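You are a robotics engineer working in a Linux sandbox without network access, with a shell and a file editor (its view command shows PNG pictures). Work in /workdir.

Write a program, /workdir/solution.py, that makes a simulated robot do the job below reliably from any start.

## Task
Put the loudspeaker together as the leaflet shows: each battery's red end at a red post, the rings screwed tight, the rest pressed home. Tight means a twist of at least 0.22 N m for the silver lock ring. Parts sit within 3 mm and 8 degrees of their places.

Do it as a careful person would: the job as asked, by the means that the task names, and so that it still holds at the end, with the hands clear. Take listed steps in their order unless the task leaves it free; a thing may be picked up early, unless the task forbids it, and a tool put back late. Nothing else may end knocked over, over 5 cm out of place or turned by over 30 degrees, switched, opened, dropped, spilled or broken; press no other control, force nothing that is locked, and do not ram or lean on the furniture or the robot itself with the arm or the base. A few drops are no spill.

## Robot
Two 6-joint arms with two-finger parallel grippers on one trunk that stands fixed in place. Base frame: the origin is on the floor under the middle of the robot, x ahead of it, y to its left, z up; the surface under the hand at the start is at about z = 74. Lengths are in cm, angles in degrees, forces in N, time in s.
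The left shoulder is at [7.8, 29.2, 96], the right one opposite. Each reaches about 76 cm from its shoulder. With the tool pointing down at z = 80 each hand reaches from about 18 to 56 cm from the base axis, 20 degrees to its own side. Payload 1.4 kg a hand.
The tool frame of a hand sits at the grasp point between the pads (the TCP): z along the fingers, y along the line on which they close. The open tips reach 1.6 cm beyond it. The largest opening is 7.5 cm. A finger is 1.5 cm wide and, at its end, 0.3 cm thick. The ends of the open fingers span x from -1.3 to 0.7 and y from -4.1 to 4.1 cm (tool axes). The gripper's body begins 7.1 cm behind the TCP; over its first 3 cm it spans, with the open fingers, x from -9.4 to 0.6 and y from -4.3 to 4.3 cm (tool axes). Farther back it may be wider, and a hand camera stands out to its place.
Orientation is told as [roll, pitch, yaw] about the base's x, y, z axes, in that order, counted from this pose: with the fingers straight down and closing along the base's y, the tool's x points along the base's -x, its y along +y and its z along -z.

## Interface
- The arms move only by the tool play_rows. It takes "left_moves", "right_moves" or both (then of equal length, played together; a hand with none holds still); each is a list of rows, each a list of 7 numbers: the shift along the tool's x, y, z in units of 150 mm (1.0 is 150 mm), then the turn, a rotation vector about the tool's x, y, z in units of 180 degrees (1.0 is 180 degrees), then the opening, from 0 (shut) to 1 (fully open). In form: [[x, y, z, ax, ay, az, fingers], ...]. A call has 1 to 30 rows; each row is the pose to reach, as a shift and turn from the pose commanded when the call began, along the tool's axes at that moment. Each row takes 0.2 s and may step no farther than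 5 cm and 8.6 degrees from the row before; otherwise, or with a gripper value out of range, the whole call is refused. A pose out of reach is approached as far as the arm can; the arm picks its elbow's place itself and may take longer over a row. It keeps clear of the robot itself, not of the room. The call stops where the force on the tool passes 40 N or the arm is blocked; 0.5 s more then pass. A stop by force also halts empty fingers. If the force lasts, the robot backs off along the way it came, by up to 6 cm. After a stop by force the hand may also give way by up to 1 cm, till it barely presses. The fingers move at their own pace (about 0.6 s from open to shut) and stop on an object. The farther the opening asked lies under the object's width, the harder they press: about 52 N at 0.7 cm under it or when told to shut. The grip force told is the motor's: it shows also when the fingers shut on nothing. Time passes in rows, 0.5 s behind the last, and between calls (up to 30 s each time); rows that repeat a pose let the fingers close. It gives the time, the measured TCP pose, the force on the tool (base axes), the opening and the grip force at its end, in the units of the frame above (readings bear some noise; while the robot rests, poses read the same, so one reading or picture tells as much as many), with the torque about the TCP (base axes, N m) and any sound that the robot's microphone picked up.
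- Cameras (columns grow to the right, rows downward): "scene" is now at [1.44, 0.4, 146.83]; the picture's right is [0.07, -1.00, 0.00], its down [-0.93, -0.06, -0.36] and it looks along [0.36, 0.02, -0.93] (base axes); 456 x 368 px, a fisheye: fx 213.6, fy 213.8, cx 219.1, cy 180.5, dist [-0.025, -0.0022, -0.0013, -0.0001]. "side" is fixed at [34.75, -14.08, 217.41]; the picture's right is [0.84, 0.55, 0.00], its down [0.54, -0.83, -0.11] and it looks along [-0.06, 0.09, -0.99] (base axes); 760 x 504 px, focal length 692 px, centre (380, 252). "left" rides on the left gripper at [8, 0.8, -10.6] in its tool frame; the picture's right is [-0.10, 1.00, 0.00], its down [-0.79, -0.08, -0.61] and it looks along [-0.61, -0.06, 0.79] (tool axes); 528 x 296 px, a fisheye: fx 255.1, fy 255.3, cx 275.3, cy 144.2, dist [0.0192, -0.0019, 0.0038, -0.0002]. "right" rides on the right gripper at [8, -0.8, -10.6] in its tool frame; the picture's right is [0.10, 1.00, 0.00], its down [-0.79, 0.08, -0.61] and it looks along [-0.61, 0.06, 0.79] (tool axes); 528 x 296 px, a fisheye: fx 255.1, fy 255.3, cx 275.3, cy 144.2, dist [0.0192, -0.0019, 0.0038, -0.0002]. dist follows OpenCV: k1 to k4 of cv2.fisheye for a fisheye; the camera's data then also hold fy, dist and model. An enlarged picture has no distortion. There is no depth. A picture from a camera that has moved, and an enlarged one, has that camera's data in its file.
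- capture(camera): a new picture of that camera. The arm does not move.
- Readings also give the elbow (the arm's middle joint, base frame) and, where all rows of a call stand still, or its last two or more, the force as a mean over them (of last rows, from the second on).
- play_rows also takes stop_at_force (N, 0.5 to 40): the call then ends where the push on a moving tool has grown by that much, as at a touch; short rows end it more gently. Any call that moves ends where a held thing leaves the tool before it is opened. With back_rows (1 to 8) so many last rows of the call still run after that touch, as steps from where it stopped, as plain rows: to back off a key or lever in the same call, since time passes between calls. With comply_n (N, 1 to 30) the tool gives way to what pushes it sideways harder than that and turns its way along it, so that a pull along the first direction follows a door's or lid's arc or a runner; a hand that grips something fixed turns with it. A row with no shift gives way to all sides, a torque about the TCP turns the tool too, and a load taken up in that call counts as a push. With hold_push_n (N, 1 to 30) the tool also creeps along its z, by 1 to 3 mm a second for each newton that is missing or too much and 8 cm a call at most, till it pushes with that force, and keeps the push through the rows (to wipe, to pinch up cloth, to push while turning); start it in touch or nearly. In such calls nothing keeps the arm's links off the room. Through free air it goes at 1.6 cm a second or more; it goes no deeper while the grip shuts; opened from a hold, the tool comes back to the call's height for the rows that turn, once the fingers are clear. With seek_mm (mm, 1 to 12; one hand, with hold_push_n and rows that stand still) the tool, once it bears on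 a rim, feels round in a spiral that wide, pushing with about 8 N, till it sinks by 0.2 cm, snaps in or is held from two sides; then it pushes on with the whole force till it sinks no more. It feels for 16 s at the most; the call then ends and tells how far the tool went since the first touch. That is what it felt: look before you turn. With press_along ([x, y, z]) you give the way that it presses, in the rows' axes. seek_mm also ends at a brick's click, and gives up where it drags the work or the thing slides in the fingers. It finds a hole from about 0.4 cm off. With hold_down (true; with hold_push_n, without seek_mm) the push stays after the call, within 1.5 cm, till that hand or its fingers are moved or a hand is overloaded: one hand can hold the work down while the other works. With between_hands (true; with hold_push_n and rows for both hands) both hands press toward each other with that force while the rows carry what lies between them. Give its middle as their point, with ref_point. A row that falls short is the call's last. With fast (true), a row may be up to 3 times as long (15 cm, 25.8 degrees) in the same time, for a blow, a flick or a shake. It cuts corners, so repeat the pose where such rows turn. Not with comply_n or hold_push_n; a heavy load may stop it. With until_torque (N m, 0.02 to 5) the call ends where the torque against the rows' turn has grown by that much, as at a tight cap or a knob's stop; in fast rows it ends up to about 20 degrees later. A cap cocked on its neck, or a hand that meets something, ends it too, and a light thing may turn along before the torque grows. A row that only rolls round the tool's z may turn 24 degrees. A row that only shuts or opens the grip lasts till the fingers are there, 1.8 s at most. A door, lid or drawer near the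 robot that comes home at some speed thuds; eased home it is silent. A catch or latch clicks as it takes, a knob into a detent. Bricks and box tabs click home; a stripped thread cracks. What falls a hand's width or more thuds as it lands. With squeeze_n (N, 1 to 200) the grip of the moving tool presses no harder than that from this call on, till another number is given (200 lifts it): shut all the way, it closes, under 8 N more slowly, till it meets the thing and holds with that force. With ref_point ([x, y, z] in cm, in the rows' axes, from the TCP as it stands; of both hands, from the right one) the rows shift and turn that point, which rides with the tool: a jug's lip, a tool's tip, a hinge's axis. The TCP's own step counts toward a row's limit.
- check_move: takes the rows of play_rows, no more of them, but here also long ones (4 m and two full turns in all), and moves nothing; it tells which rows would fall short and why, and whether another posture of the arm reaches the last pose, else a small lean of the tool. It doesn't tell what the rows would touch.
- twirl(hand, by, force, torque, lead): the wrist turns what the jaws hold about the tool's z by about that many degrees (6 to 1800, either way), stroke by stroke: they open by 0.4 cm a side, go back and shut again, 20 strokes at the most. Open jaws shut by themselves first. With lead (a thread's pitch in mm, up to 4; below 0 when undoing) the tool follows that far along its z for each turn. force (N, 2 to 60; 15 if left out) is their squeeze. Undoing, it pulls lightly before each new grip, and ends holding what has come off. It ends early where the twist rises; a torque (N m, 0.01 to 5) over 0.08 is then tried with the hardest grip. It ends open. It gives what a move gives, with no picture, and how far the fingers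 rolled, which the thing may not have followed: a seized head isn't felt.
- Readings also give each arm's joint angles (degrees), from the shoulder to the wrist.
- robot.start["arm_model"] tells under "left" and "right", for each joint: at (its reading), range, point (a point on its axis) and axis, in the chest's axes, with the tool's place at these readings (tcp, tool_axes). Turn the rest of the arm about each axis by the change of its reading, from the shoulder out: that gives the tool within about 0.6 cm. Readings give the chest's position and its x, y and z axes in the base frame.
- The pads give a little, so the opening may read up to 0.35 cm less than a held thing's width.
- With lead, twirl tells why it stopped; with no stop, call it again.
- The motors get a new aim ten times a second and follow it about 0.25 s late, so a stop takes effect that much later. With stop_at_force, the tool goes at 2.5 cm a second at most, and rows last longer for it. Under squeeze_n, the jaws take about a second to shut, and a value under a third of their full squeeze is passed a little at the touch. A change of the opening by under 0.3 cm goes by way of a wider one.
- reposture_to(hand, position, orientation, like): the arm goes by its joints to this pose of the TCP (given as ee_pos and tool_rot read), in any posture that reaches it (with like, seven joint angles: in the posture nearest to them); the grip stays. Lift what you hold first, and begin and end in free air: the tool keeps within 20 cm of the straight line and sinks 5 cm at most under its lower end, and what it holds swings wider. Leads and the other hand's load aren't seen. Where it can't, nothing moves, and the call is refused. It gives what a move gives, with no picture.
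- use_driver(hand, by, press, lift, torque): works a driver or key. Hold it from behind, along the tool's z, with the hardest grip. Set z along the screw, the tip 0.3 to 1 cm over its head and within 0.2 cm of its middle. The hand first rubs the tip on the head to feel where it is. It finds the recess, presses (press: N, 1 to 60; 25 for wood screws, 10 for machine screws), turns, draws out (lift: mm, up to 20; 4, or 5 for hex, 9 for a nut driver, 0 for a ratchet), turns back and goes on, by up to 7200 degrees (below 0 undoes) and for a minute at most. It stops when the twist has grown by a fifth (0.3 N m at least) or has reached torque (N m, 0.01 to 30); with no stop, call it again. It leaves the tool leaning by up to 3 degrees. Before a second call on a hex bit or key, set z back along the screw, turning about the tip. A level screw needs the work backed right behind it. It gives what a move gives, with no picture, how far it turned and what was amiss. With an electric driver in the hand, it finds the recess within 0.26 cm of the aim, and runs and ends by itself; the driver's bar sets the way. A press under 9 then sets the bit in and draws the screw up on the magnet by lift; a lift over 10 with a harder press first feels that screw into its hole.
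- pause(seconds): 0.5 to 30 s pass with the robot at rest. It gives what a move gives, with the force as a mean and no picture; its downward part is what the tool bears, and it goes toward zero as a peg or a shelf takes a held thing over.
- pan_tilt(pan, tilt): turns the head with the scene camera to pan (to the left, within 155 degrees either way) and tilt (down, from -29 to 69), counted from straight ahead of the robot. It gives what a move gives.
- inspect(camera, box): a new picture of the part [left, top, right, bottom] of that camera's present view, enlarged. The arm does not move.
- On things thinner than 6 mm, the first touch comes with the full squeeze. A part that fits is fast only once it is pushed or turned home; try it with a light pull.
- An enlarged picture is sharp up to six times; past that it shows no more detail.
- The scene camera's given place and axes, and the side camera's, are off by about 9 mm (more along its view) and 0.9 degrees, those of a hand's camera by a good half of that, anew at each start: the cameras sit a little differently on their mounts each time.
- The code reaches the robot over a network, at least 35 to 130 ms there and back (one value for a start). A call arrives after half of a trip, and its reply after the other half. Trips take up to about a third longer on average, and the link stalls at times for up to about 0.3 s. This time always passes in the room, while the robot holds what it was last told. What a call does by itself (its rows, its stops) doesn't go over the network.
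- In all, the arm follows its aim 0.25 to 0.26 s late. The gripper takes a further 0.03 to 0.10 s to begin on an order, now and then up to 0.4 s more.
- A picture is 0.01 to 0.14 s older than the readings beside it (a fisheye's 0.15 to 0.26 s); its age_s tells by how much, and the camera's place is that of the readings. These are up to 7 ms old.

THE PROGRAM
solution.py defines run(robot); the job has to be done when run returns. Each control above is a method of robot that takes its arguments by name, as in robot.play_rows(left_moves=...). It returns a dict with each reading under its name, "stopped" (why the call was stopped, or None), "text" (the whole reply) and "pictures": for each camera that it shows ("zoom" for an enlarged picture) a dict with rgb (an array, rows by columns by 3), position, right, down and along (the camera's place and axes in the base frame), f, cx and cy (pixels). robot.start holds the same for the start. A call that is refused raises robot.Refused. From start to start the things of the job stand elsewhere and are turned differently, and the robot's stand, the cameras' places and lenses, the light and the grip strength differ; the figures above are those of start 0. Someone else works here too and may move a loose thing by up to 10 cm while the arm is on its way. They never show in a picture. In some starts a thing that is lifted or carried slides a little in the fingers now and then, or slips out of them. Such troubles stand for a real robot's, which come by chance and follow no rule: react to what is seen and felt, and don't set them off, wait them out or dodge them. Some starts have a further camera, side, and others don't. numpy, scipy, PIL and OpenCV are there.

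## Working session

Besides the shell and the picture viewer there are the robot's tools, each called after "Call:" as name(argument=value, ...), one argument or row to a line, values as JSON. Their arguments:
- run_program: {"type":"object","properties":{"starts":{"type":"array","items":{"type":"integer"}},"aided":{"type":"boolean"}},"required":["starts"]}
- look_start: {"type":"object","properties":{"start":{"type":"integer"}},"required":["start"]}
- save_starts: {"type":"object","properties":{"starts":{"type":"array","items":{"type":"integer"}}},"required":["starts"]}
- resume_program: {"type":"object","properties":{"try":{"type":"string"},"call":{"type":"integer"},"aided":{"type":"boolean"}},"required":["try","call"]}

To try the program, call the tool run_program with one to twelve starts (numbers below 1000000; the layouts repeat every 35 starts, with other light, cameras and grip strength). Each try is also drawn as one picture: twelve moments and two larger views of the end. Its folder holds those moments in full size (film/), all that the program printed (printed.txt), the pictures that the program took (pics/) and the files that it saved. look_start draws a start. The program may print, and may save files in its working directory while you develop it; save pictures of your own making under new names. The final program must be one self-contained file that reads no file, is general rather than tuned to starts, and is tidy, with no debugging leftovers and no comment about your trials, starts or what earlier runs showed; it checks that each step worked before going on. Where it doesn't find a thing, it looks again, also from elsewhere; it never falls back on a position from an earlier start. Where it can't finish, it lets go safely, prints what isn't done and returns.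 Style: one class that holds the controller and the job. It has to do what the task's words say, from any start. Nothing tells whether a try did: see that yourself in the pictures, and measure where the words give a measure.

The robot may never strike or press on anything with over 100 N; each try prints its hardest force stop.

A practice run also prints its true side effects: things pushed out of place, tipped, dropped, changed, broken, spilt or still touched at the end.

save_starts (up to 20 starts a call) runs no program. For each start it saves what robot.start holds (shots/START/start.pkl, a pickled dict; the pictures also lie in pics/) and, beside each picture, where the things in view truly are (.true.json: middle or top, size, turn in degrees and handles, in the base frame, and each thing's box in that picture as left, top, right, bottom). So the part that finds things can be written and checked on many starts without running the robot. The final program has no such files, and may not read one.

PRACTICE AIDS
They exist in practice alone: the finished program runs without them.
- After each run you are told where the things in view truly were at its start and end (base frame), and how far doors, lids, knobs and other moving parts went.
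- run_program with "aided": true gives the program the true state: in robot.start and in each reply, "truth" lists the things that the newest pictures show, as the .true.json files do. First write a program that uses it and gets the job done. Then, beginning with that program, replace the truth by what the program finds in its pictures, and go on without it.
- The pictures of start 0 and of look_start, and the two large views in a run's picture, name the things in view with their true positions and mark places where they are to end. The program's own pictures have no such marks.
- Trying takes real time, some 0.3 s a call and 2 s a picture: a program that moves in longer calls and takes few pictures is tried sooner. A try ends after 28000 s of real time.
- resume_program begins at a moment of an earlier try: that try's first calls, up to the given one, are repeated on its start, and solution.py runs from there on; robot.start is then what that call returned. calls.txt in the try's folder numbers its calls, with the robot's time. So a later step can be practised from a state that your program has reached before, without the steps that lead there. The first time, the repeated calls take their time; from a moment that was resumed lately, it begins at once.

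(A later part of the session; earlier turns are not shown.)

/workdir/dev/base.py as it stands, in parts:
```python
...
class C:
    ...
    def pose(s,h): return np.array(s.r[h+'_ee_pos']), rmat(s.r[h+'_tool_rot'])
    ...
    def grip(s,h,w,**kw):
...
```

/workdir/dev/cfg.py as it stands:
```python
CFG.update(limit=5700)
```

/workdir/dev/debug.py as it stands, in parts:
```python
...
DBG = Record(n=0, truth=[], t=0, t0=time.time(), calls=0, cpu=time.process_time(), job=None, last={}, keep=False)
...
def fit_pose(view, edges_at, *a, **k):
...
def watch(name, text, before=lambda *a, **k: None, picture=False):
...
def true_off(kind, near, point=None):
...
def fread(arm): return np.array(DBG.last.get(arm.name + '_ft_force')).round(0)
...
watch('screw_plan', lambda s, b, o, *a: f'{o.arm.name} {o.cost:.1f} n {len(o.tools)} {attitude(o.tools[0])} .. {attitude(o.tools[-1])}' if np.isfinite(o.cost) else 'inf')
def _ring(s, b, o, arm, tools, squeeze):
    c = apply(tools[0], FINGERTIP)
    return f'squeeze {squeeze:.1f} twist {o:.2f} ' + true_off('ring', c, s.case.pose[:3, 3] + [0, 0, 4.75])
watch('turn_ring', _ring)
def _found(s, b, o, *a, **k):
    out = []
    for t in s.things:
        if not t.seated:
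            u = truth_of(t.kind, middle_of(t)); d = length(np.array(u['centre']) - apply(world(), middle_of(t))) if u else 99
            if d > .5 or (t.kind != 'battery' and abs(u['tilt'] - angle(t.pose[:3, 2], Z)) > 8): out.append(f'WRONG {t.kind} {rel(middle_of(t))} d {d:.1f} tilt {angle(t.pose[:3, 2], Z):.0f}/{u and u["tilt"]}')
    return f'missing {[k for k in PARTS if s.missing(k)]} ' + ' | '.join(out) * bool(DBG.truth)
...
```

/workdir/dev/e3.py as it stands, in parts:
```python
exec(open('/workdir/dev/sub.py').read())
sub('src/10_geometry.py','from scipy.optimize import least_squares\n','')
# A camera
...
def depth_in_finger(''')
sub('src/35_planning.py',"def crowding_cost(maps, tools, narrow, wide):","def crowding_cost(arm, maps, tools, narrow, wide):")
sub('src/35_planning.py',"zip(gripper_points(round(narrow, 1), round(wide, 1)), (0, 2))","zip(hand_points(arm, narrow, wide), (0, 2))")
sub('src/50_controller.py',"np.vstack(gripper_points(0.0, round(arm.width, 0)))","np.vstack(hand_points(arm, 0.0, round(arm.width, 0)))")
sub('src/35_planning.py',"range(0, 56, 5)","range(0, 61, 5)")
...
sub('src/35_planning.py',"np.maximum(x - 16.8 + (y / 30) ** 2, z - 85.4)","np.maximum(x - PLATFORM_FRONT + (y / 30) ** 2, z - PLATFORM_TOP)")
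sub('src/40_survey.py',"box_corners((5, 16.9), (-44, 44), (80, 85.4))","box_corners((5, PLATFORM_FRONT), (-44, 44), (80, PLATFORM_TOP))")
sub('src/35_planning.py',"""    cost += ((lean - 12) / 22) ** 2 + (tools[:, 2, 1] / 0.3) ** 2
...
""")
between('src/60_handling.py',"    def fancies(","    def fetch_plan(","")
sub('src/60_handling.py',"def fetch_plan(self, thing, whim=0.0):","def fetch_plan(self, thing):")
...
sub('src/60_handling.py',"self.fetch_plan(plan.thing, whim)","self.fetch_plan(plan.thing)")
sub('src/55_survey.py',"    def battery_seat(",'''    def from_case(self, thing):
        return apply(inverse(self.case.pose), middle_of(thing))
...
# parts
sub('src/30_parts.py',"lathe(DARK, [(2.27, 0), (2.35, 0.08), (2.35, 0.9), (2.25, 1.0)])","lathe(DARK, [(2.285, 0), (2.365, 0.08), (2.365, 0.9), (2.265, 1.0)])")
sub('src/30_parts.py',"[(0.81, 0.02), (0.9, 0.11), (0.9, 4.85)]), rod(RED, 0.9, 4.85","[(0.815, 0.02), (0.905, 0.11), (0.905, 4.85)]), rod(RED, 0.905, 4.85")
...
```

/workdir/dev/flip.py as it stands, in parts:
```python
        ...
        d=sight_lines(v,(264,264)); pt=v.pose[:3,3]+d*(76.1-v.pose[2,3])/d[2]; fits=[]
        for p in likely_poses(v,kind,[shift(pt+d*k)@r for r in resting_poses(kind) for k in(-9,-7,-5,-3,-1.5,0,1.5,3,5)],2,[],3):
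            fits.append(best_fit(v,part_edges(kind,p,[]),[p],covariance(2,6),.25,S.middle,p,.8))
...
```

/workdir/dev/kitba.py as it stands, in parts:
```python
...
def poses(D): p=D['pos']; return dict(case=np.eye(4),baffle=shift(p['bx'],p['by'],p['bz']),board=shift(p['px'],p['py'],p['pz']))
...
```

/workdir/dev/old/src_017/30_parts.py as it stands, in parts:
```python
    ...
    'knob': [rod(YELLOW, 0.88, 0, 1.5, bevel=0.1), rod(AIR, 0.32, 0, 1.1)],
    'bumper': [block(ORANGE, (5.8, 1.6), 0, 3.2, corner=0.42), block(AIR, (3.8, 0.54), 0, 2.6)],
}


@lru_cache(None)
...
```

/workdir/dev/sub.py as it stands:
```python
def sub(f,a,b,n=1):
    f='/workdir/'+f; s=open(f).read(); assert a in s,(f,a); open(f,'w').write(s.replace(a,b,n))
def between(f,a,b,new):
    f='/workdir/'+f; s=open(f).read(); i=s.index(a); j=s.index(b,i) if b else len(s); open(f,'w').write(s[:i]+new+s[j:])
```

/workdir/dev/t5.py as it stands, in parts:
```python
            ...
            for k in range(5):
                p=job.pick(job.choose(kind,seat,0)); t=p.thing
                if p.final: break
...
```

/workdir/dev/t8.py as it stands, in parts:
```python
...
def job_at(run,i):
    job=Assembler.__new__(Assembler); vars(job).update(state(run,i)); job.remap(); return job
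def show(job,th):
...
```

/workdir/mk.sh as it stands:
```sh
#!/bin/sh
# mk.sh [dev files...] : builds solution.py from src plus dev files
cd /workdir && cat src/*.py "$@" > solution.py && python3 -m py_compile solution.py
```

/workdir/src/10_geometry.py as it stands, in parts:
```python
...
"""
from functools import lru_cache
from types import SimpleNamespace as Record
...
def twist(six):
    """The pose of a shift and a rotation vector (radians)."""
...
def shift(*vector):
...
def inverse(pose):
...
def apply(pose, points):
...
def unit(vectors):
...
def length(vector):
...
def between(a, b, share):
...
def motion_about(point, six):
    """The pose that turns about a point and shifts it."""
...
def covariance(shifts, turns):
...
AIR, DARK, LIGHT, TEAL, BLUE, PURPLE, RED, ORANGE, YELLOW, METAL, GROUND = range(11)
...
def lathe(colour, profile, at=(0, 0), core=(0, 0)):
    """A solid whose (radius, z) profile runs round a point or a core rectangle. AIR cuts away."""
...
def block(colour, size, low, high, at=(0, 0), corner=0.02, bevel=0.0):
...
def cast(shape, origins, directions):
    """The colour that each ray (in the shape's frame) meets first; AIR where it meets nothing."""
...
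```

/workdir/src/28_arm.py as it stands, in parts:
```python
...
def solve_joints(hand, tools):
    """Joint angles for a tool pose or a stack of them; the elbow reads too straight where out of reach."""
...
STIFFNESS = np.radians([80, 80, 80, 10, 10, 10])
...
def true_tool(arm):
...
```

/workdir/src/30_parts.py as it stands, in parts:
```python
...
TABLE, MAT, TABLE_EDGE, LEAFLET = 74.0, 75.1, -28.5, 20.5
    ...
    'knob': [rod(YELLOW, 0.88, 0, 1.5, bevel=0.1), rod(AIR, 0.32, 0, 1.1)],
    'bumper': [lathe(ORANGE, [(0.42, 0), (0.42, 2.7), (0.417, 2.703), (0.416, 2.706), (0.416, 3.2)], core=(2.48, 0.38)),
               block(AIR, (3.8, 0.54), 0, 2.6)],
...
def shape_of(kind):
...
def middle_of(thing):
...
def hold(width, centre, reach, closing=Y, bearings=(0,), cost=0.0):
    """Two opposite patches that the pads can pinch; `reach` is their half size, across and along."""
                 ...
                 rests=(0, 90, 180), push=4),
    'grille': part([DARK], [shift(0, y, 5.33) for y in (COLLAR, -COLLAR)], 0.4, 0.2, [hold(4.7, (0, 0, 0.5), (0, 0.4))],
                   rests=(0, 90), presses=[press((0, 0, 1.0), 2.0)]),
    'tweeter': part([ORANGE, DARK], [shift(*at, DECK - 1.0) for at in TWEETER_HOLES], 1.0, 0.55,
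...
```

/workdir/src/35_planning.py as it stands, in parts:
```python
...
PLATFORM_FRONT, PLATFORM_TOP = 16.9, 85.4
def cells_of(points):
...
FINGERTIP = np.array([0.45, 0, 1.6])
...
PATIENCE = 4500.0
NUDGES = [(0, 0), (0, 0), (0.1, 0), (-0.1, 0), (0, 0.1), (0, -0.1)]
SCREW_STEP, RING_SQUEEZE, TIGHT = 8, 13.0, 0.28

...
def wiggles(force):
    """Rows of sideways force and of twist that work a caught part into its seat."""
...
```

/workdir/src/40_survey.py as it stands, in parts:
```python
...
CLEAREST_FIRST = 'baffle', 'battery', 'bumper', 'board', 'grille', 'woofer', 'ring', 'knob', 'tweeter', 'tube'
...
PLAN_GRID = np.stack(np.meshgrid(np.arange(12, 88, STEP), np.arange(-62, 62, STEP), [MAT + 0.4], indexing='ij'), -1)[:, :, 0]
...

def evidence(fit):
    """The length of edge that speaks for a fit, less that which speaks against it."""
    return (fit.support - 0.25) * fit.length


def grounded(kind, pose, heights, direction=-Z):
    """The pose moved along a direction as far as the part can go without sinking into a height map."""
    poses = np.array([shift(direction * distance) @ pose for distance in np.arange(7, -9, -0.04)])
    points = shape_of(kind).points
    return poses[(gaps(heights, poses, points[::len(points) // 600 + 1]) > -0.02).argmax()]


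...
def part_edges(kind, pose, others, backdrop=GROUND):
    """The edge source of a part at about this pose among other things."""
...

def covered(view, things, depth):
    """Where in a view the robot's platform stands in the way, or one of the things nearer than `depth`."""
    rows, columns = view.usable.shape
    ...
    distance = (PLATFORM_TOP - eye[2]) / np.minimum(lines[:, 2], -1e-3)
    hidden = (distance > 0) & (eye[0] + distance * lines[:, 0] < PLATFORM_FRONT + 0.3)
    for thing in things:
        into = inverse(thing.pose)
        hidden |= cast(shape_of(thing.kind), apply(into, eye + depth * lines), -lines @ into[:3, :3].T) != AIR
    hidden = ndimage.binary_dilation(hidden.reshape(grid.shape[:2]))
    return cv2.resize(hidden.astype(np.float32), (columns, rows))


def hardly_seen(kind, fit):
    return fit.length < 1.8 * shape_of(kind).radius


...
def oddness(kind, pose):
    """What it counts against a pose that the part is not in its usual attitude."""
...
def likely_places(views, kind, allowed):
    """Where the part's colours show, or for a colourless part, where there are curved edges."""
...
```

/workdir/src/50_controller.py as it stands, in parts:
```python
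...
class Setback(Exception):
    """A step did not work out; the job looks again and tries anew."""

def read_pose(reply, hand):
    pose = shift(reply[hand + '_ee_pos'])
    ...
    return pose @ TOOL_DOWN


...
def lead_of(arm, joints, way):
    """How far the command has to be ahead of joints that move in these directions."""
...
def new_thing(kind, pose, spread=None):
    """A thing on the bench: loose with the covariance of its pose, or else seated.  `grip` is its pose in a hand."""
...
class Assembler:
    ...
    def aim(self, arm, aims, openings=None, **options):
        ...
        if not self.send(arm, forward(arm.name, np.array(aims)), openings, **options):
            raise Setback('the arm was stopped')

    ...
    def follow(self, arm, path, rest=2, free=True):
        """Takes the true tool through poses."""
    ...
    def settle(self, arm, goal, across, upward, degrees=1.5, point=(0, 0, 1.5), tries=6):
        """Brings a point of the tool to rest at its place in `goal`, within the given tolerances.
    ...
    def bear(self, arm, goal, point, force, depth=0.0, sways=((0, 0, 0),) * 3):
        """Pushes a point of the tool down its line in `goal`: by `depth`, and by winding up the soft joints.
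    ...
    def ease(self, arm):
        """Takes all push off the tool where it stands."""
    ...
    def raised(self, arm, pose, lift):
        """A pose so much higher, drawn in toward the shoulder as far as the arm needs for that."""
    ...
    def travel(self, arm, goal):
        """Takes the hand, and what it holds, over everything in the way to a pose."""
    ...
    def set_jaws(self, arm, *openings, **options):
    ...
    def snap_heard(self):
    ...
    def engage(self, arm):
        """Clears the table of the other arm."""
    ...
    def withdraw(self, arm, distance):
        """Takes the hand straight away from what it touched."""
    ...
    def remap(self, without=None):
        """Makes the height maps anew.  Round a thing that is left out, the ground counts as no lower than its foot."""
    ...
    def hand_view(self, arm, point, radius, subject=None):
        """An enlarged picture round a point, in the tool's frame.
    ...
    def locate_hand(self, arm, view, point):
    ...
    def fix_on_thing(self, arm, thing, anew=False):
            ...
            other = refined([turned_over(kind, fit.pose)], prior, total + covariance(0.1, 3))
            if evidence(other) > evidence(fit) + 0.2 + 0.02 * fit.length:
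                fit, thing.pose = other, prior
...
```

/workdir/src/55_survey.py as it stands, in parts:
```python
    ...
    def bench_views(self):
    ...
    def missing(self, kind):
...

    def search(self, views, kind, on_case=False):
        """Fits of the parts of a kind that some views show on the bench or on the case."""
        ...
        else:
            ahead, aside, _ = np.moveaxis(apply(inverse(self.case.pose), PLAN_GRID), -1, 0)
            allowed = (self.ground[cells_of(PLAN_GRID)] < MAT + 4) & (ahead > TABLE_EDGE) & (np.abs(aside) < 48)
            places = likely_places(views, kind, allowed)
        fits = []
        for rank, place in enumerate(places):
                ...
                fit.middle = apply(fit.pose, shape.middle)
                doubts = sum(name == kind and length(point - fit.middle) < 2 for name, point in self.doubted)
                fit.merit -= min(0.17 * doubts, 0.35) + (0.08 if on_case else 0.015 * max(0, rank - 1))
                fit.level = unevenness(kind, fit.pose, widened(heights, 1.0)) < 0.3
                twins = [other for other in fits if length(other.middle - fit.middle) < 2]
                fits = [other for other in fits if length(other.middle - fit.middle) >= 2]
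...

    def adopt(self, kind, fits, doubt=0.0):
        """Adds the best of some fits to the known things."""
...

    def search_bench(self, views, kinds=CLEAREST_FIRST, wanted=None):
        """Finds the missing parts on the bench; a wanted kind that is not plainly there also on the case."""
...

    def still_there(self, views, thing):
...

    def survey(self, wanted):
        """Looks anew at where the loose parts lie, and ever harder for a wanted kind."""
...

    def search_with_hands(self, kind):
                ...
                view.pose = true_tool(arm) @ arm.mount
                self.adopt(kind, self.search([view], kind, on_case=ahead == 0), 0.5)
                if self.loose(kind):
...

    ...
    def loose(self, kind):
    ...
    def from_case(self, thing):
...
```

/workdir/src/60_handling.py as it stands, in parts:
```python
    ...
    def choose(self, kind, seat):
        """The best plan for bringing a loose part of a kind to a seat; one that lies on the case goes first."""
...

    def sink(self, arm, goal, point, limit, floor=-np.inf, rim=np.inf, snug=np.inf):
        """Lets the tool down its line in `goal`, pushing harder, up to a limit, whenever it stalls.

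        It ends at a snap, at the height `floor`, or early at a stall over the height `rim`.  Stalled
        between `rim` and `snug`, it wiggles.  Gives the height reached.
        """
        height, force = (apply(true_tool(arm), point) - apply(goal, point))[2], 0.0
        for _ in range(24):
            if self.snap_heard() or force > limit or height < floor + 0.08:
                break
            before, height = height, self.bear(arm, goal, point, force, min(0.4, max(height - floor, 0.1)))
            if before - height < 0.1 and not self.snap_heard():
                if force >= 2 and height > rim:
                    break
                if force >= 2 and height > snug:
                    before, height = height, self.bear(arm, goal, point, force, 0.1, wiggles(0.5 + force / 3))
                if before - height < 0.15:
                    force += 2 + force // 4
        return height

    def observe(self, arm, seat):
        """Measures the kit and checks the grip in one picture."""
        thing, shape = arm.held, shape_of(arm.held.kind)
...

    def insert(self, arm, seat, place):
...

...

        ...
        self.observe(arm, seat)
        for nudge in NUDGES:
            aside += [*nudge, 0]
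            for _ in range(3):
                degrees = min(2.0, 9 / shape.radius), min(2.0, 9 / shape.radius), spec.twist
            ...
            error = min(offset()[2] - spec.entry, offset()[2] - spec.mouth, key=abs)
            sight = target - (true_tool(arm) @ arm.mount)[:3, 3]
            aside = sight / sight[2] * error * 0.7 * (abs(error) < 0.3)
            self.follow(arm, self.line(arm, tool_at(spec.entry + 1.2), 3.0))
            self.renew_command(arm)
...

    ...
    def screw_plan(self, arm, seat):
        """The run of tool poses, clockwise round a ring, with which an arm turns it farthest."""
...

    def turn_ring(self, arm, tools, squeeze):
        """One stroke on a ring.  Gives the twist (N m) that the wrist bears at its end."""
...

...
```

View /workdir/v.png

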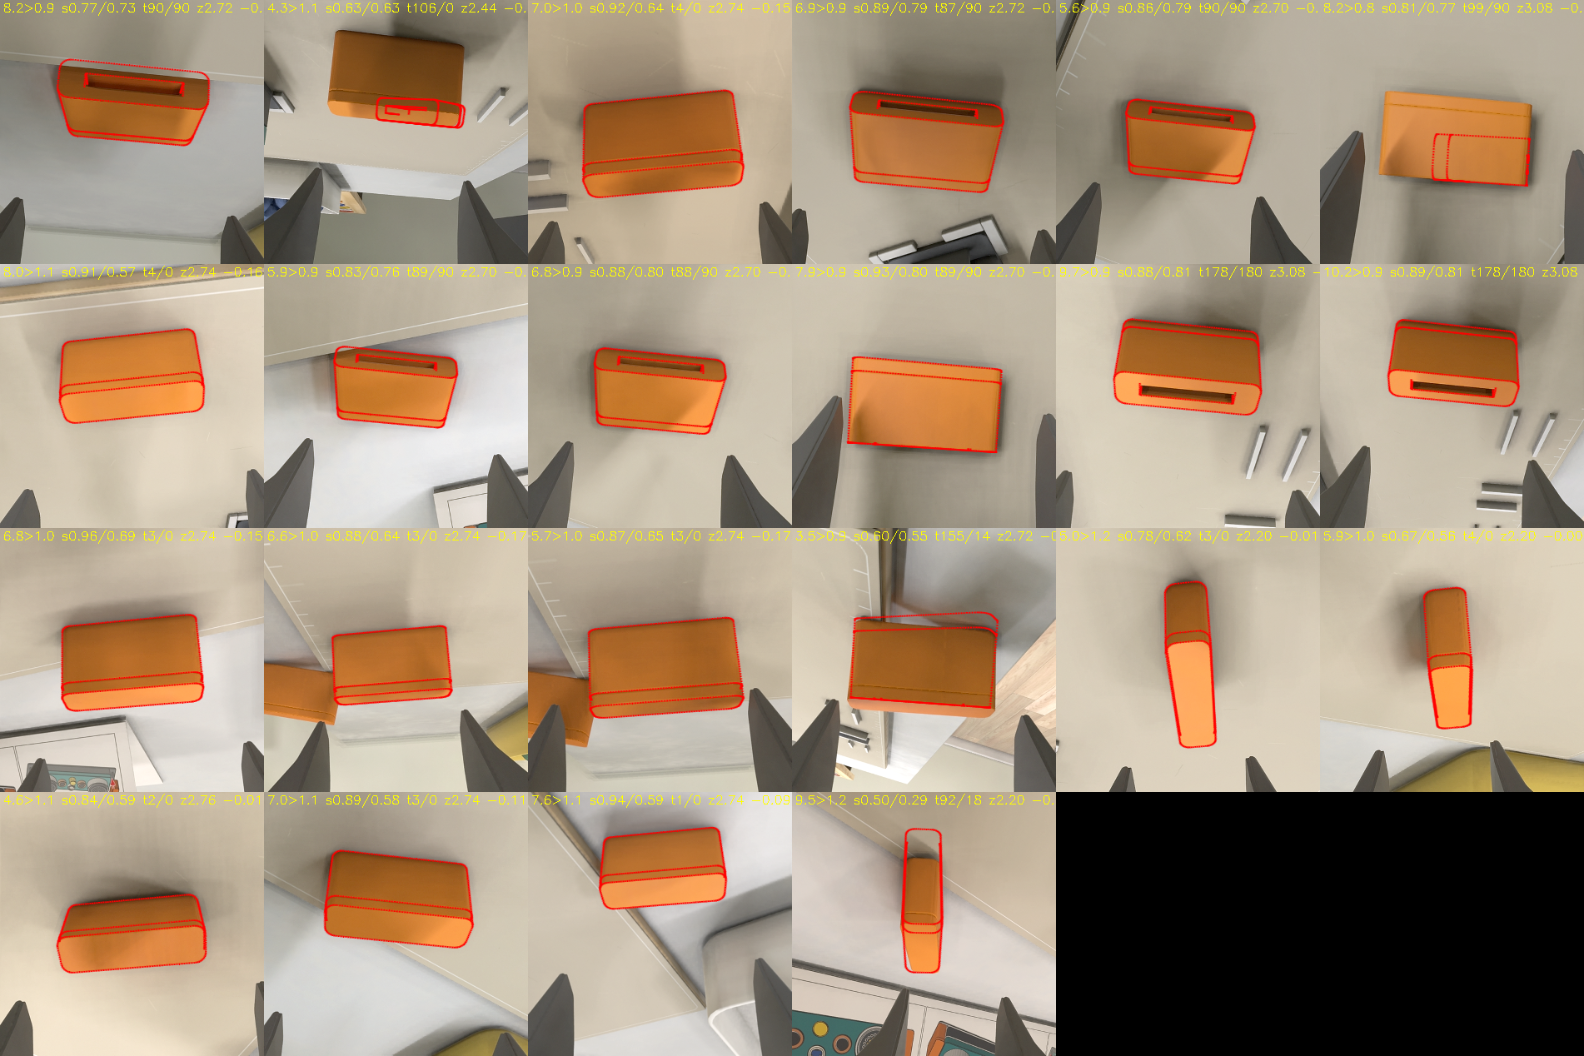

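```bash
cd /workdir; export OMP_NUM_THREADS=1 OPENBLAS_NUM_THREADS=1; sed -i 's/for r in resting_poses(kind) for k in(-9,-7,-5,-3,-1.5,0,1.5,3,5)/for r in resting_poses(kind,45) for k in(-9,-7,-5,-3,-1.5,0,1.5,3,5)/; s/\[:6\]:/[:2]:/' dev/flip.py; R="017_start16 017_start5 017_start8 017_start13 017_start0 017_start9 017_start11 017_start12"; (for k in tube knob; do echo; echo $k; python3 dev/flip.py $k 2 $R; done > /tmp/a.txt) & (for k in tweeter ring woofer; do echo; echo $k; python3 dev/flip.py $k 2 $R; done > /tmp/b.txt); wait; cat /tmp/a.txt /tmp/b.txt | sed 's/start//g; s/ \[[0-9]*//g; s/0\././g'
```

```text
tube
16 8.0>.7 s.71/.35 t5/0 | 5 7.8>.7 s.78/.42 t1/0 | 8 7.1>.7 s.73/.42 t4/0 | 13 9.0>.7 s.71/.30 t5/0 | 13 .3>.7 s.43/.44 t176/0 | 0 1.0>.7 s.45/.43 t179/0 | 9 .0>.7 s.34/.33 t7/0 | 11 3.1>.7 s.39/.27 t177/0 | 
knob
16 .9>.5 s.76/.69 t91/90 | 5 2.3>.5 s.80/.69 t3/0 | 8 2.4>.4 s.84/.78 t2/0 | 13 2.3>.5 s.87/.71 t4/0 | 0 2.0>.5 s.80/.78 t4/0 | 9 2.2>.4 s.80/.76 t2/0 | 11 2.2>.5 s.82/.73 t3/0 | 
tweeter
16 6.9>.7 s.77/.48 t3/0 | 16 15.3>.7 s.89/.28 t3/0 | 5 14.1>.7 s.92/.39 t2/0 | 5 11.2>.7 s.82/.36 t3/0 | 8 2.1>.7 s.37/.29 t71/70 | 8 12.6>.7 s.85/.37 t2/0 | 13 12.6>.7 s.83/.36 t4/0 | 13 14.7>.7 s.89/.32 t3/0 | 0 9.2>.7 s.81/.46 t68/67 | 0 12.0>.7 s.72/.32 t67/67 | 9 13.2>.7 s.85/.35 t2/0 | 9 12.4>.7 s.87/.41 t1/0 | 11 13.7>.7 s.85/.33 t4/0 | 11 14.0>.7 s.88/.34 t3/0 | 
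ring
16 9.3>1.6 s.53/.49 t2/0 | 16 7.4>1.7 s.50/.47 t6/0 | 5 2.2>1.6 s.50/.54 t7/0 | 5 6.9>1.6 s.54/.54 t5/0 | 8 1.6>1.6 s.54/.47 t2/0 | 8 1.8>1.5 s.48/.52 t6/11 | 13 .9>1.5 s.47/.52 t3/0 | 13 16.2>1.5 s.69/.56 t4/0 | 0 12.0>1.6 s.58/.51 t1/0 | 0 2.3>1.6 s.47/.51 t1/0 | 9 4.0>1.6 s.45/.45 t1/0 | 9 6.6>1.5 s.57/.53 t10/0 | 11 5.4>1.6 s.50/.50 t2/0 | 11 2.7>1.5 s.53/.55 t6/0 | 12 8.1>1.6 s.53/.51 t9/0 | 12 4.2>1.6 s.51/.53 t7/0 | 
woofer
16 42.2>1.5 s.80/.19 t2/0 | 16 25.1>1.6 s.78/.40 t3/0 | 5 27.1>1.6 s.75/.34 t6/0 | 5 25.6>1.8 s.64/.23 t58/59 | 8 43.4>1.5 s.86/.21 t1/0 | 8 34.4>1.5 s.72/.23 t2/0 | 13 41.9>1.5 s.84/.22 t3/0 | 13 42.8>1.4 s.87/.23 t3/0 | 0 33.2>1.6 s.84/.35 t1/0 | 0 33.5>1.5 s.77/.28 t0/0 | 9 41.8>1.5 s.80/.19 t0/0 | 9 41.6>1.5 s.85/.23 t1/0 | 11 27.3>1.5 s.76/.34 t6/0 | 11 41.8>1.5 s.86/.24 t4/0 | 12 41.5>1.5 s.86/.24 t5/0 | 12 33.1>1.5 s.77/.27 t7/0 | 
```

```bash
cd /workdir; cat > dev/e4.py <<'E'
exec(open('/workdir/dev/sub.py').read())
sub('src/50_controller.py',"if evidence(other) > evidence(fit) + 0.2 + 0.02 * fit.length:","if evidence(kind, other) > evidence(kind, fit) + 0.2 + 0.02 * fit.length:")
between('src/40_survey.py',"def evidence(","def grounded(",'''def evidence(kind, fit):
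    """The length of edge that speaks for a fit, less what speaks against it."""
    return (fit.support - 0.25) * fit.length - 6 * oddness(kind, fit.pose)


''')
# E, F
between('src/60_handling.py',"    def sink(","    def observe(",'''    def sink(self, arm, goal, point, limit, floor=-np.inf, rim=np.inf, snug=np.inf):
        """Lets the tool down its line in `goal`, pushing harder, up to a limit, whenever it stalls.

        It ends at a snap, at the height `floor`, or early at a stall over the height `rim`.  Stalled
        over `snug`, it wiggles.  Gives the height reached.
        """
        height, force = (apply(true_tool(arm), point) - apply(goal, point))[2], 0.0
        with suppress(Stopped):
            for _ in range(24):
                if self.snap_heard() or force > limit or height < floor + 0.08:
                    break
                before, height = height, self.bear(arm, goal, point, force, min(0.4, max(height - floor, 0.1)))
                if before - height < 0.1 and not self.snap_heard():
                    if force >= 2 and height > snug:
                        before, height = height, self.bear(arm, goal, point, force - 1, 0.1, wiggles(1 + force / 3))
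                    if force >= 2 and height > rim:
                        break
                    if before - height < 0.15:
                        force += 2 + force // 4
        return height

''')
sub('src/10_geometry.py',"from functools","from contextlib import suppress\nfrom functools")
sub('src/50_controller.py',"def read_pose(",'''class Stopped(Setback):
    """The robot ended a move before its end."""


def read_pose(''')
sub('src/50_controller.py',"raise Setback('the arm was stopped')","raise Stopped('the arm was stopped')")
sub('src/60_handling.py',"""        for nudge in NUDGES:
            aside += [*nudge, 0]
""","""        for ahead, across in NUDGES:
            sight = unit(target - (true_tool(arm) @ arm.mount)[:3, 3])
            aside += ahead * unit(sight * [1, 1, 0]) + across * unit(np.cross(Z, sight))
""")
sub('src/60_handling.py',"""            sight = target - (true_tool(arm) @ arm.mount)[:3, 3]
            aside = sight / sight[2] * error * 0.7 * (abs(error) < 0.3)
""","""            aside = sight * sight[2] / (sight[2] ** 2 + 0.45) * error * (abs(error) < 0.3)
""")
sub('src/35_planning.py',"NUDGES = [(0, 0), (0, 0), (0.1, 0), (-0.1, 0), (0, 0.1), (0, -0.1)]","NUDGES = [(0, 0), (0, 0), (0.13, 0), (-0.13, 0), (0, 0.1), (0, -0.1)]")
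sub('src/30_parts.py',"""0.4, 0.2, [hold(4.7, (0, 0, 0.5), (0, 0.4))],
                   rests=(0, 90), presses""","""0.4, 0.42, [hold(4.7, (0, 0, 0.5), (0, 0.4))],
                   rests=(0, 90), push=6, presses""")
# G
sub('src/35_planning.py',"SCREW_STEP, RING_SQUEEZE, TIGHT = 8, 13.0, 0.28","SCREW_STEP, THREAD, TIGHT = 8, 730, 0.34")
between('src/60_handling.py',"    def turn_ring(",None,'''    def grip_ring(self, arm, tool, squeeze):
        self.settle(arm, tool, 0.3, 0.25, 3, tries=1)
        self.set_jaws(arm, 0.0, 0.0, 0.0, 0.0, squeeze_n=squeeze)
        if not 5.0 < arm.width < 5.9:
            raise Setback('the grip on the ring missed')

    def turn_ring(self, arm, tools):
        """Takes the gripping hand through poses.  Gives the twist (N m) that the wrist bears at the end."""
        self.follow(arm, tools, rest=2, free=False)
        lag = solve_joints(arm.name, arm.command) - arm.joints - lead_of(arm, arm.joints, arm.way)
        return lag[5] * STIFFNESS[5] / tools[-1][2, 2]

    def leave_ring(self, arm):
        self.ease(arm)
        self.set_jaws(arm, 7.2, 7.2)

    def run_down(self, arm, tools):
        """A long stroke with a light grip, which slips before the thread is in danger.  Gives its twist."""
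        twist_at_end = TIGHT
        self.grip_ring(arm, tools[0], 13)
        with suppress(Stopped):
            twist_at_end = self.turn_ring(arm, shift(0, 0, -0.15) @ tools[1:])
        self.leave_ring(arm)
        self.follow(arm, tools[::-1], rest=1)
        return twist_at_end

    def tighten(self, arm, tools, wanted):
        """A short stroke in small steps with a hard grip.  Tells whether the wanted twist was reached."""
        self.grip_ring(arm, tools[0], 45)
        centre, start, degrees, borne = apply(tools[0], Z), true_tool(arm), 0.0, 0.0
        axis = self.ring_axis(tools)
        while borne < wanted and degrees < 3 * SCREW_STEP:
            degrees += np.clip((wanted - borne) / 0.06, 1.5, 4)
            borne = self.turn_ring(arm, [motion_about(axis, np.radians([0, 0, 0, 0, 0, -degrees])) @ start])
        self.leave_ring(arm)
        return borne >= wanted

    def screw_tight(self, ring, seat):
        """Runs a ring down its thread and tightens it.  Gives the arm that did it."""
        self.remap(without=ring)
        plan = min((self.screw_plan(arm, seat) for arm in self.arms), key=lambda plan: plan.cost)
        self.remap()
        if not np.isfinite(plan.cost):
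            raise Setback('the ring cannot be turned')
        arm, centre, stroke = plan.arm, seat[:3, 3], SCREW_STEP * (len(plan.tools) - 1)
        self.engage(arm)
        arm.opening = 7.2
        for tool in plan.tools[-1], plan.tools[0]:
            self.travel(arm, self.raised(arm, tool, 2.2))
            self.locate_hand(arm, self.hand_view(arm, centre, 12), centre)
        for _ in range(3 + 2 * THREAD // stroke):
            self.twists.append(self.run_down(arm, plan.tools))
            free, turned = np.clip(np.median(self.twists[:4]), 0.08, 0.2), stroke * len(self.twists)
            if turned > THREAD + 40 or (turned > THREAD / 2 and self.twists[-1] > free + 0.15):
                if self.tighten(arm, plan.tools[0], centre, free + TIGHT):
                    ring.snapped = True
                    self.withdraw(arm, 2.5)
                    return arm
        raise Setback('the ring does not get tight')
''')
sub('src/60_handling.py',"""    def tighten(self, arm, tools, wanted):""","    def tighten(self, arm, tool, centre, wanted):")
sub('src/60_handling.py',"""        self.grip_ring(arm, tools[0], 45)
        centre, start, degrees, borne = apply(tools[0], Z), true_tool(arm), 0.0, 0.0
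        axis = self.ring_axis(tools)
""","""        self.grip_ring(arm, tool, 45)
        start, degrees, borne = true_tool(arm), 0.0, 0.0
""")
sub('src/60_handling.py',"motion_about(axis, np.radians","motion_about(centre, np.radians")
between('dev/debug.py',"def _ring(","def _found(",'''def _ringT(s, arm): return true_off('ring', apply(true_tool(arm), FINGERTIP), s.case.pose[:3, 3] + [0, 0, 4.75])
watch('turn_ring', lambda s, b, o, arm, tools: f'{len(tools)} twist {o:.2f} F {fread(arm)} M {DBG.last.get(arm.name + "_moment")} ' + _ringT(s, arm))
watch('tighten', lambda s, b, o, arm, tool, c, w: f'{o} wanted {w:.2f}')
''')
E
python3 dev/e4.py; ./mk.sh dev/debug.py dev/cfg.py; grep -h "SWAY" -B1 runs/017_start*/log.txt | grep bear | awk '{print $4,$5,$6,$7}' | paste - - | sed 's/ off//; s/0\././g' | head -70 | paste - - - - | cut -c1-200
```

```text
2N h .68	2N SWAY h .68	2N h .44	2N SWAY h -.06	2N h .28	2N SWAY h .28	4N h .28	4N SWAY h .29
7N h .28	7N SWAY h .28	10N h .30	10N SWAY h .28	2N h .48	2N SWAY h .49	4N h .47	4N SWAY h .44
7N h .44	7N SWAY h .38	10N h .41	10N SWAY h .41	2N h .27	2N SWAY h .28	4N h .27	4N SWAY h .29
7N h .29	7N SWAY h .32	10N h .31	10N SWAY h .31	2N h .45	2N SWAY h .45	4N h .47	4N SWAY h .46
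7N h .47	7N SWAY h .45	10N h .48	10N SWAY h .47	2N h .61	2N SWAY h .59	2N h .45	2N SWAY h -.03
2N h .36	2N SWAY h .36	4N h .32	4N SWAY h .33	7N h .35	7N SWAY h .34	10N h .37	10N SWAY h .39
2N h .39	2N SWAY h .37	4N h .36	4N SWAY h .34	7N h .34	7N SWAY h .32	10N h .33	10N SWAY h .30
2N h .40	2N SWAY h .41	4N h .40	4N SWAY h .43	7N h .40	7N SWAY h .42	10N h .43	10N SWAY h .45
2N h .44	2N SWAY h .51	4N h .44	4N SWAY h .43	7N h .46	7N SWAY h .47	10N h .44	10N SWAY h .44
2N h .21	2N SWAY h .24	4N h .22	4N SWAY h .25	7N h .25	7N SWAY h .26	10N h .24	10N SWAY h .24
2N h .26	2N SWAY h .25	4N h .26	4N SWAY h .25	7N h .26	7N SWAY h .26	10N h .25	10N SWAY h .26
2N h .36	2N SWAY h .36	4N h .35	4N SWAY h .36	7N h .32	7N SWAY h .29	10N h .27	10N SWAY h .28
2N h .32	2N SWAY h .28	4N h .28	4N SWAY h .28	7N h .24	7N SWAY h .30	10N h .29	10N SWAY h .29
2N h .27	2N SWAY h .27	4N h .26	4N SWAY h .25	7N h .21	7N SWAY h .21	2N h .23	2N SWAY h .27
4N h .22	4N SWAY h .23	7N h .20	7N SWAY h .20	2N h .21	2N SWAY h .25	2N h .29	2N SWAY h .33
4N h .27	4N SWAY h .28	7N h .24	7N SWAY h .27	10N h .24	10N SWAY h .21	2N h .30	2N SWAY h .33
4N h .27	4N SWAY h .28	7N h .26	7N SWAY h .26	10N h .22	10N SWAY h .22	2N h .23	2N SWAY h .26
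2N h 1.11	2N SWAY h 1.12	4N h 1.08	4N SWAY h 1.08		
```

```bash
cd /workdir; cat > dev/e5.py <<'E'
exec(open('/workdir/dev/sub.py').read())
sub('src/55_survey.py',"""            ahead, aside, _ = np.moveaxis(apply(inverse(self.case.pose), PLAN_GRID), -1, 0)
            allowed = (self.ground[cells_of(PLAN_GRID)] < MAT + 4) & (ahead > TABLE_EDGE) & (np.abs(aside) < 48)
            places = likely_places(views, kind, allowed)
""","""            places = likely_places(views, kind, self.on_bench(PLAN_GRID))
""")
sub('src/55_survey.py',"    def search(self,",'''    def on_bench(self, points):
        """Which points lie where a part can be."""
        ahead, aside, up = np.moveaxis(apply(inverse(self.case.pose), points), -1, 0)
        return (self.ground[cells_of(points)] < MAT + 4) & (ahead > TABLE_EDGE) & (np.abs(aside) < 48) & (up < 9)

    def search(self,''')
sub('src/55_survey.py',"""                fit.merit -= min(0.17 * doubts, 0.35) + (0.08 if on_case else 0.015 * max(0, rank - 1))
""","""                fit.merit -= 0.08 if on_case else 0.015 * max(0, rank - 1)
                fit.merit = max(fit.merit - 0.17 * doubts, 0.61 * (fit.merit > 0.76)) * self.on_bench(fit.middle)
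""")
between('src/55_survey.py',"    def adopt(","    def search_bench(",'''    def adopt(self, kind, fits, least=0.5, doubt=0.0):
        """Adds the best of some fits to the known things."""
        for fit in sorted(fits, key=lambda fit: -fit.merit)[:self.missing(kind)]:
            if fit.merit > least:
                tilt = 1.5 if fit.level else 8
                self.things.append(new_thing(kind, fit.pose, covariance(doubt + 0.1 + 0.05 * tilt, (tilt, tilt, 4))))

''')
sub('src/55_survey.py',"on_case=ahead == 0), 0.5)","on_case=ahead == 0), 0.58, 0.5)")
E
python3 dev/e5.py; ./mk.sh dev/debug.py dev/cfg.py; cat dev/s1.py dev/s1.sh; ls runs | tr '\n' ' '; grep -h "WRONG\|missing \['" runs/017_*/log.txt | cut -c1-200 | awk '{$1="";$2="";print}' | sort | uniq -c | sort -rn | head -20
```

```text
exec(open('dev/off.py').read())
class Fake:
    def __init__(s,seed): s.lens,s.shots,s.truth=pickle.load(open(f'runs/015_start{seed}/survey.pkl','rb')); s.start=pickle.load(open(f'shots/{seed}/start.pkl','rb'))
    def pan_tilt(s,**k): return s.start
    def capture(s,**k): return {'pictures':{'scene':s.lens}}
    def inspect(s,camera,box):
        L=s.lens; ends=[]
        for u in (box[:2],box[2:],(box[0],box[3]),(box[2],box[1])):
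            d=(np.array(u)-[L['cx'],L['cy']])/L['f']; ends.append(unit(d)*np.tan(length(d)))
        ends=np.array(ends); lo,hi=ends.min(0),ends.max(0); f=456/(hi-lo).max(); c=228-f*(lo+hi)/2
        p=dict(L,f=f,cx=c[0],cy=c[1],rgb=np.zeros((456,456,3))); v=view_of(p); P=v.pose[:3,3]+50*sight_lines(v,np.stack(np.meshgrid(*[np.arange(456)]*2),-1)); best=np.zeros((456,456)); im=np.full((456,456,3),150.)
        for w in map(view_of,s.shots):
            m=inset(w,P); im[m>best]=sample(w.image,project(w,P))[m>best]; best=np.maximum(best,m)
        p['rgb']=im; return {'pictures':{'zoom':p}}
_rec=recognise; LOG=[]
def recognise(view,kind,point,*a):
    f=_rec(view,kind,point,*a); LOG.append((kind,f)); return f
CROPS={}
for seed in map(int,sys.argv[1:]):
    R=Fake(seed); job=Assembler(R); t0=time.time(); job.find_case(); t1=time.time(); V=job.bench_views(); LOG.clear()
    b=[t['centre'] for t in R.truth if 'board' in t['name']][0]; K=shift(b[0]+17.8,b[1],MAT); W=K@inverse(job.case.pose)
    L=leaflet_foot(V,job.case.pose); job.ground=ground_map(job.case.pose,L); job.search_bench(V)
    print('==',seed,'case',untwist(inverse(K)@job.case.pose)[[0,1,5]],'leaflet',(inverse(job.case.pose)@L)[:2,3].round(1),round(heading(L[:3,0])),job.head.gains,'t',round(t1-t0),round(time.time()-t1),'found',len(job.things)-1)
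    good=[]
    for t in R.truth:
        kind=t['name'].split()[-1]; c=[(length(apply(W,middle_of(u))-t['centre']),u) for u in job.things if u.kind==kind]
        d,u=min(c,key=lambda x:x[0]) if c else (99,None)
        c=apply(inverse(W),t['centre']); v=max(V,key=lambda v:inset(v,c)); p=look_at(v,c,max(shape_of(kind).radius,2)*1.1,max(shape_of(kind).radius,2)/70)
        CROPS.setdefault(kind,[]).append(np.vstack([cv2.resize(draw(p,x,1,1),(150,150)) for x in ([],[(edge_source([(shape_of(kind),np.eye(4))]),u.pose)] if u else [])]))
        if d>2: print('  MISSING',t['name'],np.array(t['centre'])-K[:3,3],t['tilt'],[(round(float(f.merit),2),*apply(inverse(job.case.pose)@f.pose,shape_of(k).middle).round().astype(int).tolist()) for k,f in LOG if k==kind]); continue
        f=[f for k,f in LOG if f.pose is u.pose][0]; good.append(f); tilt=angle(u.pose[:3,2],Z)
        bad=d>.3 or (kind!='battery' and abs(tilt-t['tilt'])>5) or (kind in('baffle','board') and abs(wrap(heading(u.pose[:3,0])-t['yaw']-90))>4) or (kind=='battery' and abs(wrap(heading(u.pose[:3,2])-t['yaw']))>5)
        if bad or f.merit<.68: print('  ',kind,'BAD'*bool(bad),f'd {d:.2f} tilt {tilt:.0f}/{t["tilt"]} merit {f.merit:.2f} sup {f.support:.2f} col {f.colour:.2f}')
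    print('   false:',[(k,round(float(f.merit),2),*apply(inverse(job.case.pose)@f.pose,shape_of(k).middle).round().astype(int).tolist()) for k,f in LOG if f.merit>.58 and all(length(apply(f.pose,shape_of(k).middle)-middle_of(u))>1 for u in job.things if u.kind==k and any(g.pose is u.pose for g in good))])
pickle.dump(CROPS,open(f'/tmp/crops{sys.argv[1]}.pkl','wb'))
export OMP_NUM_THREADS=1 OPENBLAS_NUM_THREADS=1; (python3 dev/s1.py 19 7 5 10 4 > /tmp/a.txt 2>&1 & python3 dev/s1.py 13 11 15 18 6 > /tmp/b.txt 2>&1; wait); cat /tmp/a.txt /tmp/b.txt | grep -v 'false: \[\]'
002_start1 003_start0 004_start0 005_start7 006_start7 007_start0 007_start10 007_start4 007_start7 008_start10 009_start11 009_start7 010_start11 010_start7 011_start11 011_start7 012_start0 012_start11 012_start19 012_start5 013_start0 013_start11 014_start11 015_start10 015_start11 015_start13 015_start15 015_start18 015_start19 015_start4 015_start5 015_start6 015_start7 016_start10 016_start15 016_start7 017_start0 017_start1 017_start11 017_start12 017_start13 017_start14 017_start16 017_start3 017_start5 017_start7 017_start8 017_start9 018_start0 018_start9      38   search_bench missing ['tweeter']
     12   search_bench missing ['grille']
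     10   search_bench missing ['grille'] WRONG tube [-22.5 27.2 -0.1] d 23.5 tilt 77/0
      4   search_bench missing [] WRONG grille [-22.3 26.4 0.8] d 0.6 tilt 21/22
      3   search_bench missing [] WRONG tweeter [-25.4 27.8 -0.1] d 0.4 tilt 1/180
      3   search_bench missing [] WRONG grille [-24.8 3.4 -0.5] d 0.5 tilt 2/0
      3   search_bench missing ['grille'] WRONG tube [-22.5 27.3 -0.1] d 23.5 tilt 78/0
      2   search_bench missing [] WRONG woofer [-24.3 8.1 0.6] d 0.6 tilt 58/0
      2   search_bench missing [] WRONG tube [4.7 9.1 1.2] d 14.3 tilt 62/81
      2   search_bench missing [] WRONG tube [4.7 6.7 1.1] d 12.3 tilt 1/81
      2   search_bench missing [] WRONG tube [4.5 -6.3 1.1] d 8.8 tilt 2/81
      2   search_bench missing ['grille'] WRONG tube [-22.5 27.5 -0.1] d 23.5 tilt 77/0
      2   search_bench missing ['grille'] WRONG tube [-22.5 27.2 -0.1] d 23.5 tilt 76/0
      2   search_bench missing ['battery', 'board', 'baffle', 'woofer', 'ring', 'grille', 'tweeter']
      1   search_bench missing [] WRONG tweeter [5.4 7.7 1.] d 7.8 tilt 1/2
      1   search_bench missing [] WRONG tweeter [5. 6.3 1.1] d 14.2 tilt 69/0
      1   search_bench missing [] WRONG tweeter [4.7 -6.2 1.] d 10.4 tilt 70/2
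      1   search_bench missing [] WRONG tweeter [4.5 -8. 1.] d 2.3 tilt 1/0
      1   search_bench missing [] WRONG tube [4.7 -8.7 1.1] d 9.8 tilt 101/81
      1   search_bench missing [] WRONG tube [4.7 -5.8 1.1] d 25.8 tilt 1/0
```

```bash
cd /workdir; cat > dev/e6.py <<'E'
exec(open('/workdir/dev/sub.py').read())
sub('src/55_survey.py',"""                doubts = sum(name == kind and length(point - fit.middle) < 2 for name, point in self.doubted)
                fit.merit -= 0.08 if on_case else 0.015 * max(0, rank - 1)
                fit.merit = max(fit.merit - 0.17 * doubts, 0.61 * (fit.merit > 0.76)) * self.on_bench(fit.middle)
""","""                fit.merit -= (0.08 if on_case else 0.015 * max(0, rank - 1)) + 0.6 * max(0.0, 0.45 - fit.share)
                fit.merit = max(fit.merit - 0.17 * self.doubts(kind, fit.middle), 0.61 * (fit.merit > 0.76))
                fit.merit *= self.on_bench(fit.middle)
""")
sub('src/55_survey.py',"    def on_bench(",'''    def doubts(self, kind, place):
        """How often in this step a part was sought in vain at a place."""
        return sum(name == kind and length(point - place) < 2 for name, point in self.doubted)

    def on_bench(''')
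between('src/55_survey.py',"    def survey(","        self.remap()\n        if not self.loose(wanted):\n            self.search_with",'''    def out_of_sight(self, eye, thing):
        """Tells whether the assembly hides much of a loose part of which nothing has cast doubt."""
        points = apply(thing.pose, shape_of(thing.kind).specks)
        hidden = barred([other for other in self.things if other.seated], points, unit(eye - points))
        return self.from_case(thing)[0] > 3 and hidden.mean() > 0.35 and not self.doubts(thing.kind, middle_of(thing))

    def survey(self, wanted):
        """Looks anew at where the loose parts lie, and ever harder for a wanted kind."""
        views = self.bench_views()
        kept = [thing for thing in self.things if thing.seated or self.out_of_sight(views[0].pose[:3, 3], thing)]
        self.things = kept + [thing for thing in self.things if all(thing is not other for other in kept)
                              and thing.kind != wanted and self.still_there(views, thing)]
        self.search_bench(views, wanted=wanted)
        if not self.loose(wanted):
            self.things = kept
            self.search_bench(views, (wanted, *CLEAREST_FIRST))
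''')
sub('src/40_survey.py',"""    hidden = (distance > 0) & (eye[0] + distance * lines[:, 0] < PLATFORM_FRONT + 0.3)
    for thing in things:
        into = inverse(thing.pose)
        hidden |= cast(shape_of(thing.kind), apply(into, eye + depth * lines), -lines @ into[:3, :3].T) != AIR
""","""    hidden = (distance > 0) & (eye[0] + distance * lines[:, 0] < PLATFORM_FRONT + 0.3)
    hidden |= barred(things, eye + depth * lines, -lines)
""")
sub('src/40_survey.py',"def covered(",'''def barred(things, origins, directions):
    """Which rays meet one of the things."""
    met = np.zeros(len(directions), bool)
    for thing in things:
        into = inverse(thing.pose)
        met |= cast(shape_of(thing.kind), apply(into, origins), directions @ into[:3, :3].T) != AIR
    return met


def covered(''')
sub('dev/t5.py',"job.choose(kind,seat,0)","job.choose(kind,seat)")
sub('dev/t8.py',"job.remap(); return job","[setattr(a,'mishaps',[]) for a in job.arms]; job.twists=[]; job.remap(); return job")
E
python3 dev/e6.py; ./mk.sh dev/debug.py dev/cfg.py; time sh dev/s1.sh | cut -c1-200
```

```text
== 19 case [0.24 1.43 0.01] leaflet [11.3  1. ] -2 [0.92 0.95 1.06] t 3 62 found 16
   tweeter BAD d 0.36 tilt 58/70 merit 0.75 sup 0.85 col 0.93
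   false: [('tube', 0.62, 25, 24, 0)]
== 7 case [ 0.87  0.38 -0.  ] leaflet [16.  -4.9] 9 [0.94 0.94 0.98] t 2 67 found 16
   grille BAD d 0.88 tilt 14/22 merit 0.76 sup 0.87 col 0.88
   grille BAD d 1.03 tilt 17/21 merit 0.74 sup 0.89 col 0.87
   bumper BAD d 0.65 tilt 27/0 merit 0.93 sup 0.93 col 1.00
  MISSING white bass tube [-0.3 19.8  1.1] 0 [(0.65, 0, 20, 1), (0.71, -22, 29, 0), (0.38, 13, 14, 2), (0.46, 19, -24, 3), (0.29, -13, -29, 1), (0.28, -21, -26, 1), (0.48, -18, 7, 1), (0.42, -18, 8, 1
   false: [('tube', 0.65, 0, 20, 1), ('tube', 0.71, -22, 29, 0), ('tube', 0.58, -22, 12, 0)]
== 5 case [-0.53 -0.03  0.01] leaflet [15.5  4.9] 9 [1.15 1.13 1.27] t 3 72 found 16
== 10 case [-1.63  0.1   0.  ] leaflet [13.4 -2. ] -2 [0.96 0.96 0.99] t 3 71 found 16
== 4 case [ 0.11 -0.23 -0.  ] leaflet [14.5 -8. ] 1 [0.92 0.92 0.93] t 3 66 found 16
== 13 case [ 2.02 -1.06 -0.  ] leaflet [13.8 -0. ] -2 [1.08 1.08 1.14] t 3 60 found 16
   grille BAD d 0.51 tilt 2/0 merit 0.61 sup 0.73 col 0.88
== 11 case [ 0.38  1.8  -0.  ] leaflet [16.6  3. ] -2 [1.19 1.18 1.23] t 3 59 found 16
   woofer BAD d 0.70 tilt 56/0 merit 0.60 sup 0.76 col 0.81
== 15 case [ 0.26  1.08 -0.01] leaflet [13.7 -5.9] 9 [1.02 1.06 1.16] t 2 76 found 16
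   bumper BAD d 0.75 tilt 23/0 merit 0.90 sup 0.91 col 1.00
   grille BAD d 0.54 tilt 1/0 merit 0.63 sup 0.66 col 0.99
== 18 case [-1.2   1.2   0.01] leaflet [16.8 -4.9] 10 [0.95 0.89 0.87] t 3 80 found 16
   bumper  d 0.05 tilt 1/0 merit 0.63 sup 0.68 col 0.92
== 6 case [-0.01 -1.02 -0.01] leaflet [14.8  9. ] -3 [0.9  0.87 0.91] t 2 67 found 16
   tube BAD d 1.47 tilt 0/0 merit 0.70 sup 0.73 col 0.94
real	6m0.118s
user	11m42.775s
sys	0m6.337s
```

```bash
cd /workdir; cat > dev/e7.py <<'E'
exec(open('/workdir/dev/sub.py').read())
between('src/30_parts.py',"    'bumper': [lathe(","}\n\n\n@lru","""    'bumper': [block(ORANGE, (5.8, 1.6), 0, 3.2, corner=0.42), block(AIR, (3.8, 0.54), 0, 2.6)],
    'bumper with seam': [lathe(ORANGE, [(0.42, 0), (0.42, 2.7), (0.417, 2.703), (0.416, 2.706), (0.416, 3.2)],
                               core=(2.48, 0.38)), block(AIR, (3.8, 0.54), 0, 2.6)],
""")
between('src/40_survey.py',"def evidence(","def grounded(","")
sub('src/40_survey.py',"def hardly_seen(",'''def evidence(view, kind, pose, others):
    """The length of edge that speaks for a pose at close sight, less what speaks against it."""
    edges_at = part_edges('bumper with seam' if kind == 'bumper' else kind, pose, others)
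    fit = fit_pose(view, edges_at, pose, covariance(0.05, 0.5), 0.05, shape_of(kind).middle)
    return (fit.support - 0.25) * fit.length - 6 * oddness(kind, pose)


def hardly_seen(''')
sub('src/50_controller.py',"if evidence(kind, other) > evidence(kind, fit) + 0.2 + 0.02 * fit.length:","if evidence(view, kind, other.pose, others) > evidence(view, kind, fit.pose, others) + 0.2 + 0.02 * fit.length:")
E
python3 dev/e7.py; ./mk.sh dev/debug.py dev/cfg.py; export OMP_NUM_THREADS=1 OPENBLAS_NUM_THREADS=1; (timeout 560 python3 dev/t5.py 1 3 7 13 2 4 6 8 9 10 > /tmp/a.txt 2>&1 & timeout 560 python3 dev/t5.py 12 14 16 17 18 19 0 5 11 15 > /tmp/b.txt 2>&1; wait); cat /tmp/a.txt /tmp/b.txt | cut -c1-330
```

```text
1 57  [5s] | twee l44>(108@39,20) l13 [103s] | tube tuber36R lean 50 roll -15 yaw 70 w2.6>(81@38,-20) r16 | bump r23
3 62  tubel7>(0@45,20) [6s] | gril l20 | gril r19 | bump l38>(13@45,20) l12 [28s] | bump r18
7 42  [1s] | batt l18 | woof r30>(59@33,-0) l11 [16s] | gril r28 [21s] | gril l28 [19s]
13 62  bumpl19R lean 45 roll -11 yaw 39 w2.6>(0@45,-14) [8s] | gril l18 | twee l24 [40s]
2 57  [1s] | woof l18
4 57  bumpr8>(13@40,24) [14s]
6 47  [2s] | woof l35>(59@36,13) l10 [24s] | twee r41>(70@34,-20) r15 [61s]
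8 57  grilr9>(0@55,-14) [8s]
9 52  [2s]
10 52  [2s]
12 47  [4s] | batt r26 [122s] | batt l26 [125s] | gril l26 [29s] | gril r25 [23s] | tube l38>(81@34,-20) r16 [68s]
14 57  bumpr18R lean 40 roll 0 yaw -20 w4.2>(90@49,-22) [13s]
16 47  [4s] | batt r21 | batt r18 | gril r24 | bump r35>(90@34,20) l15 [66s]
```

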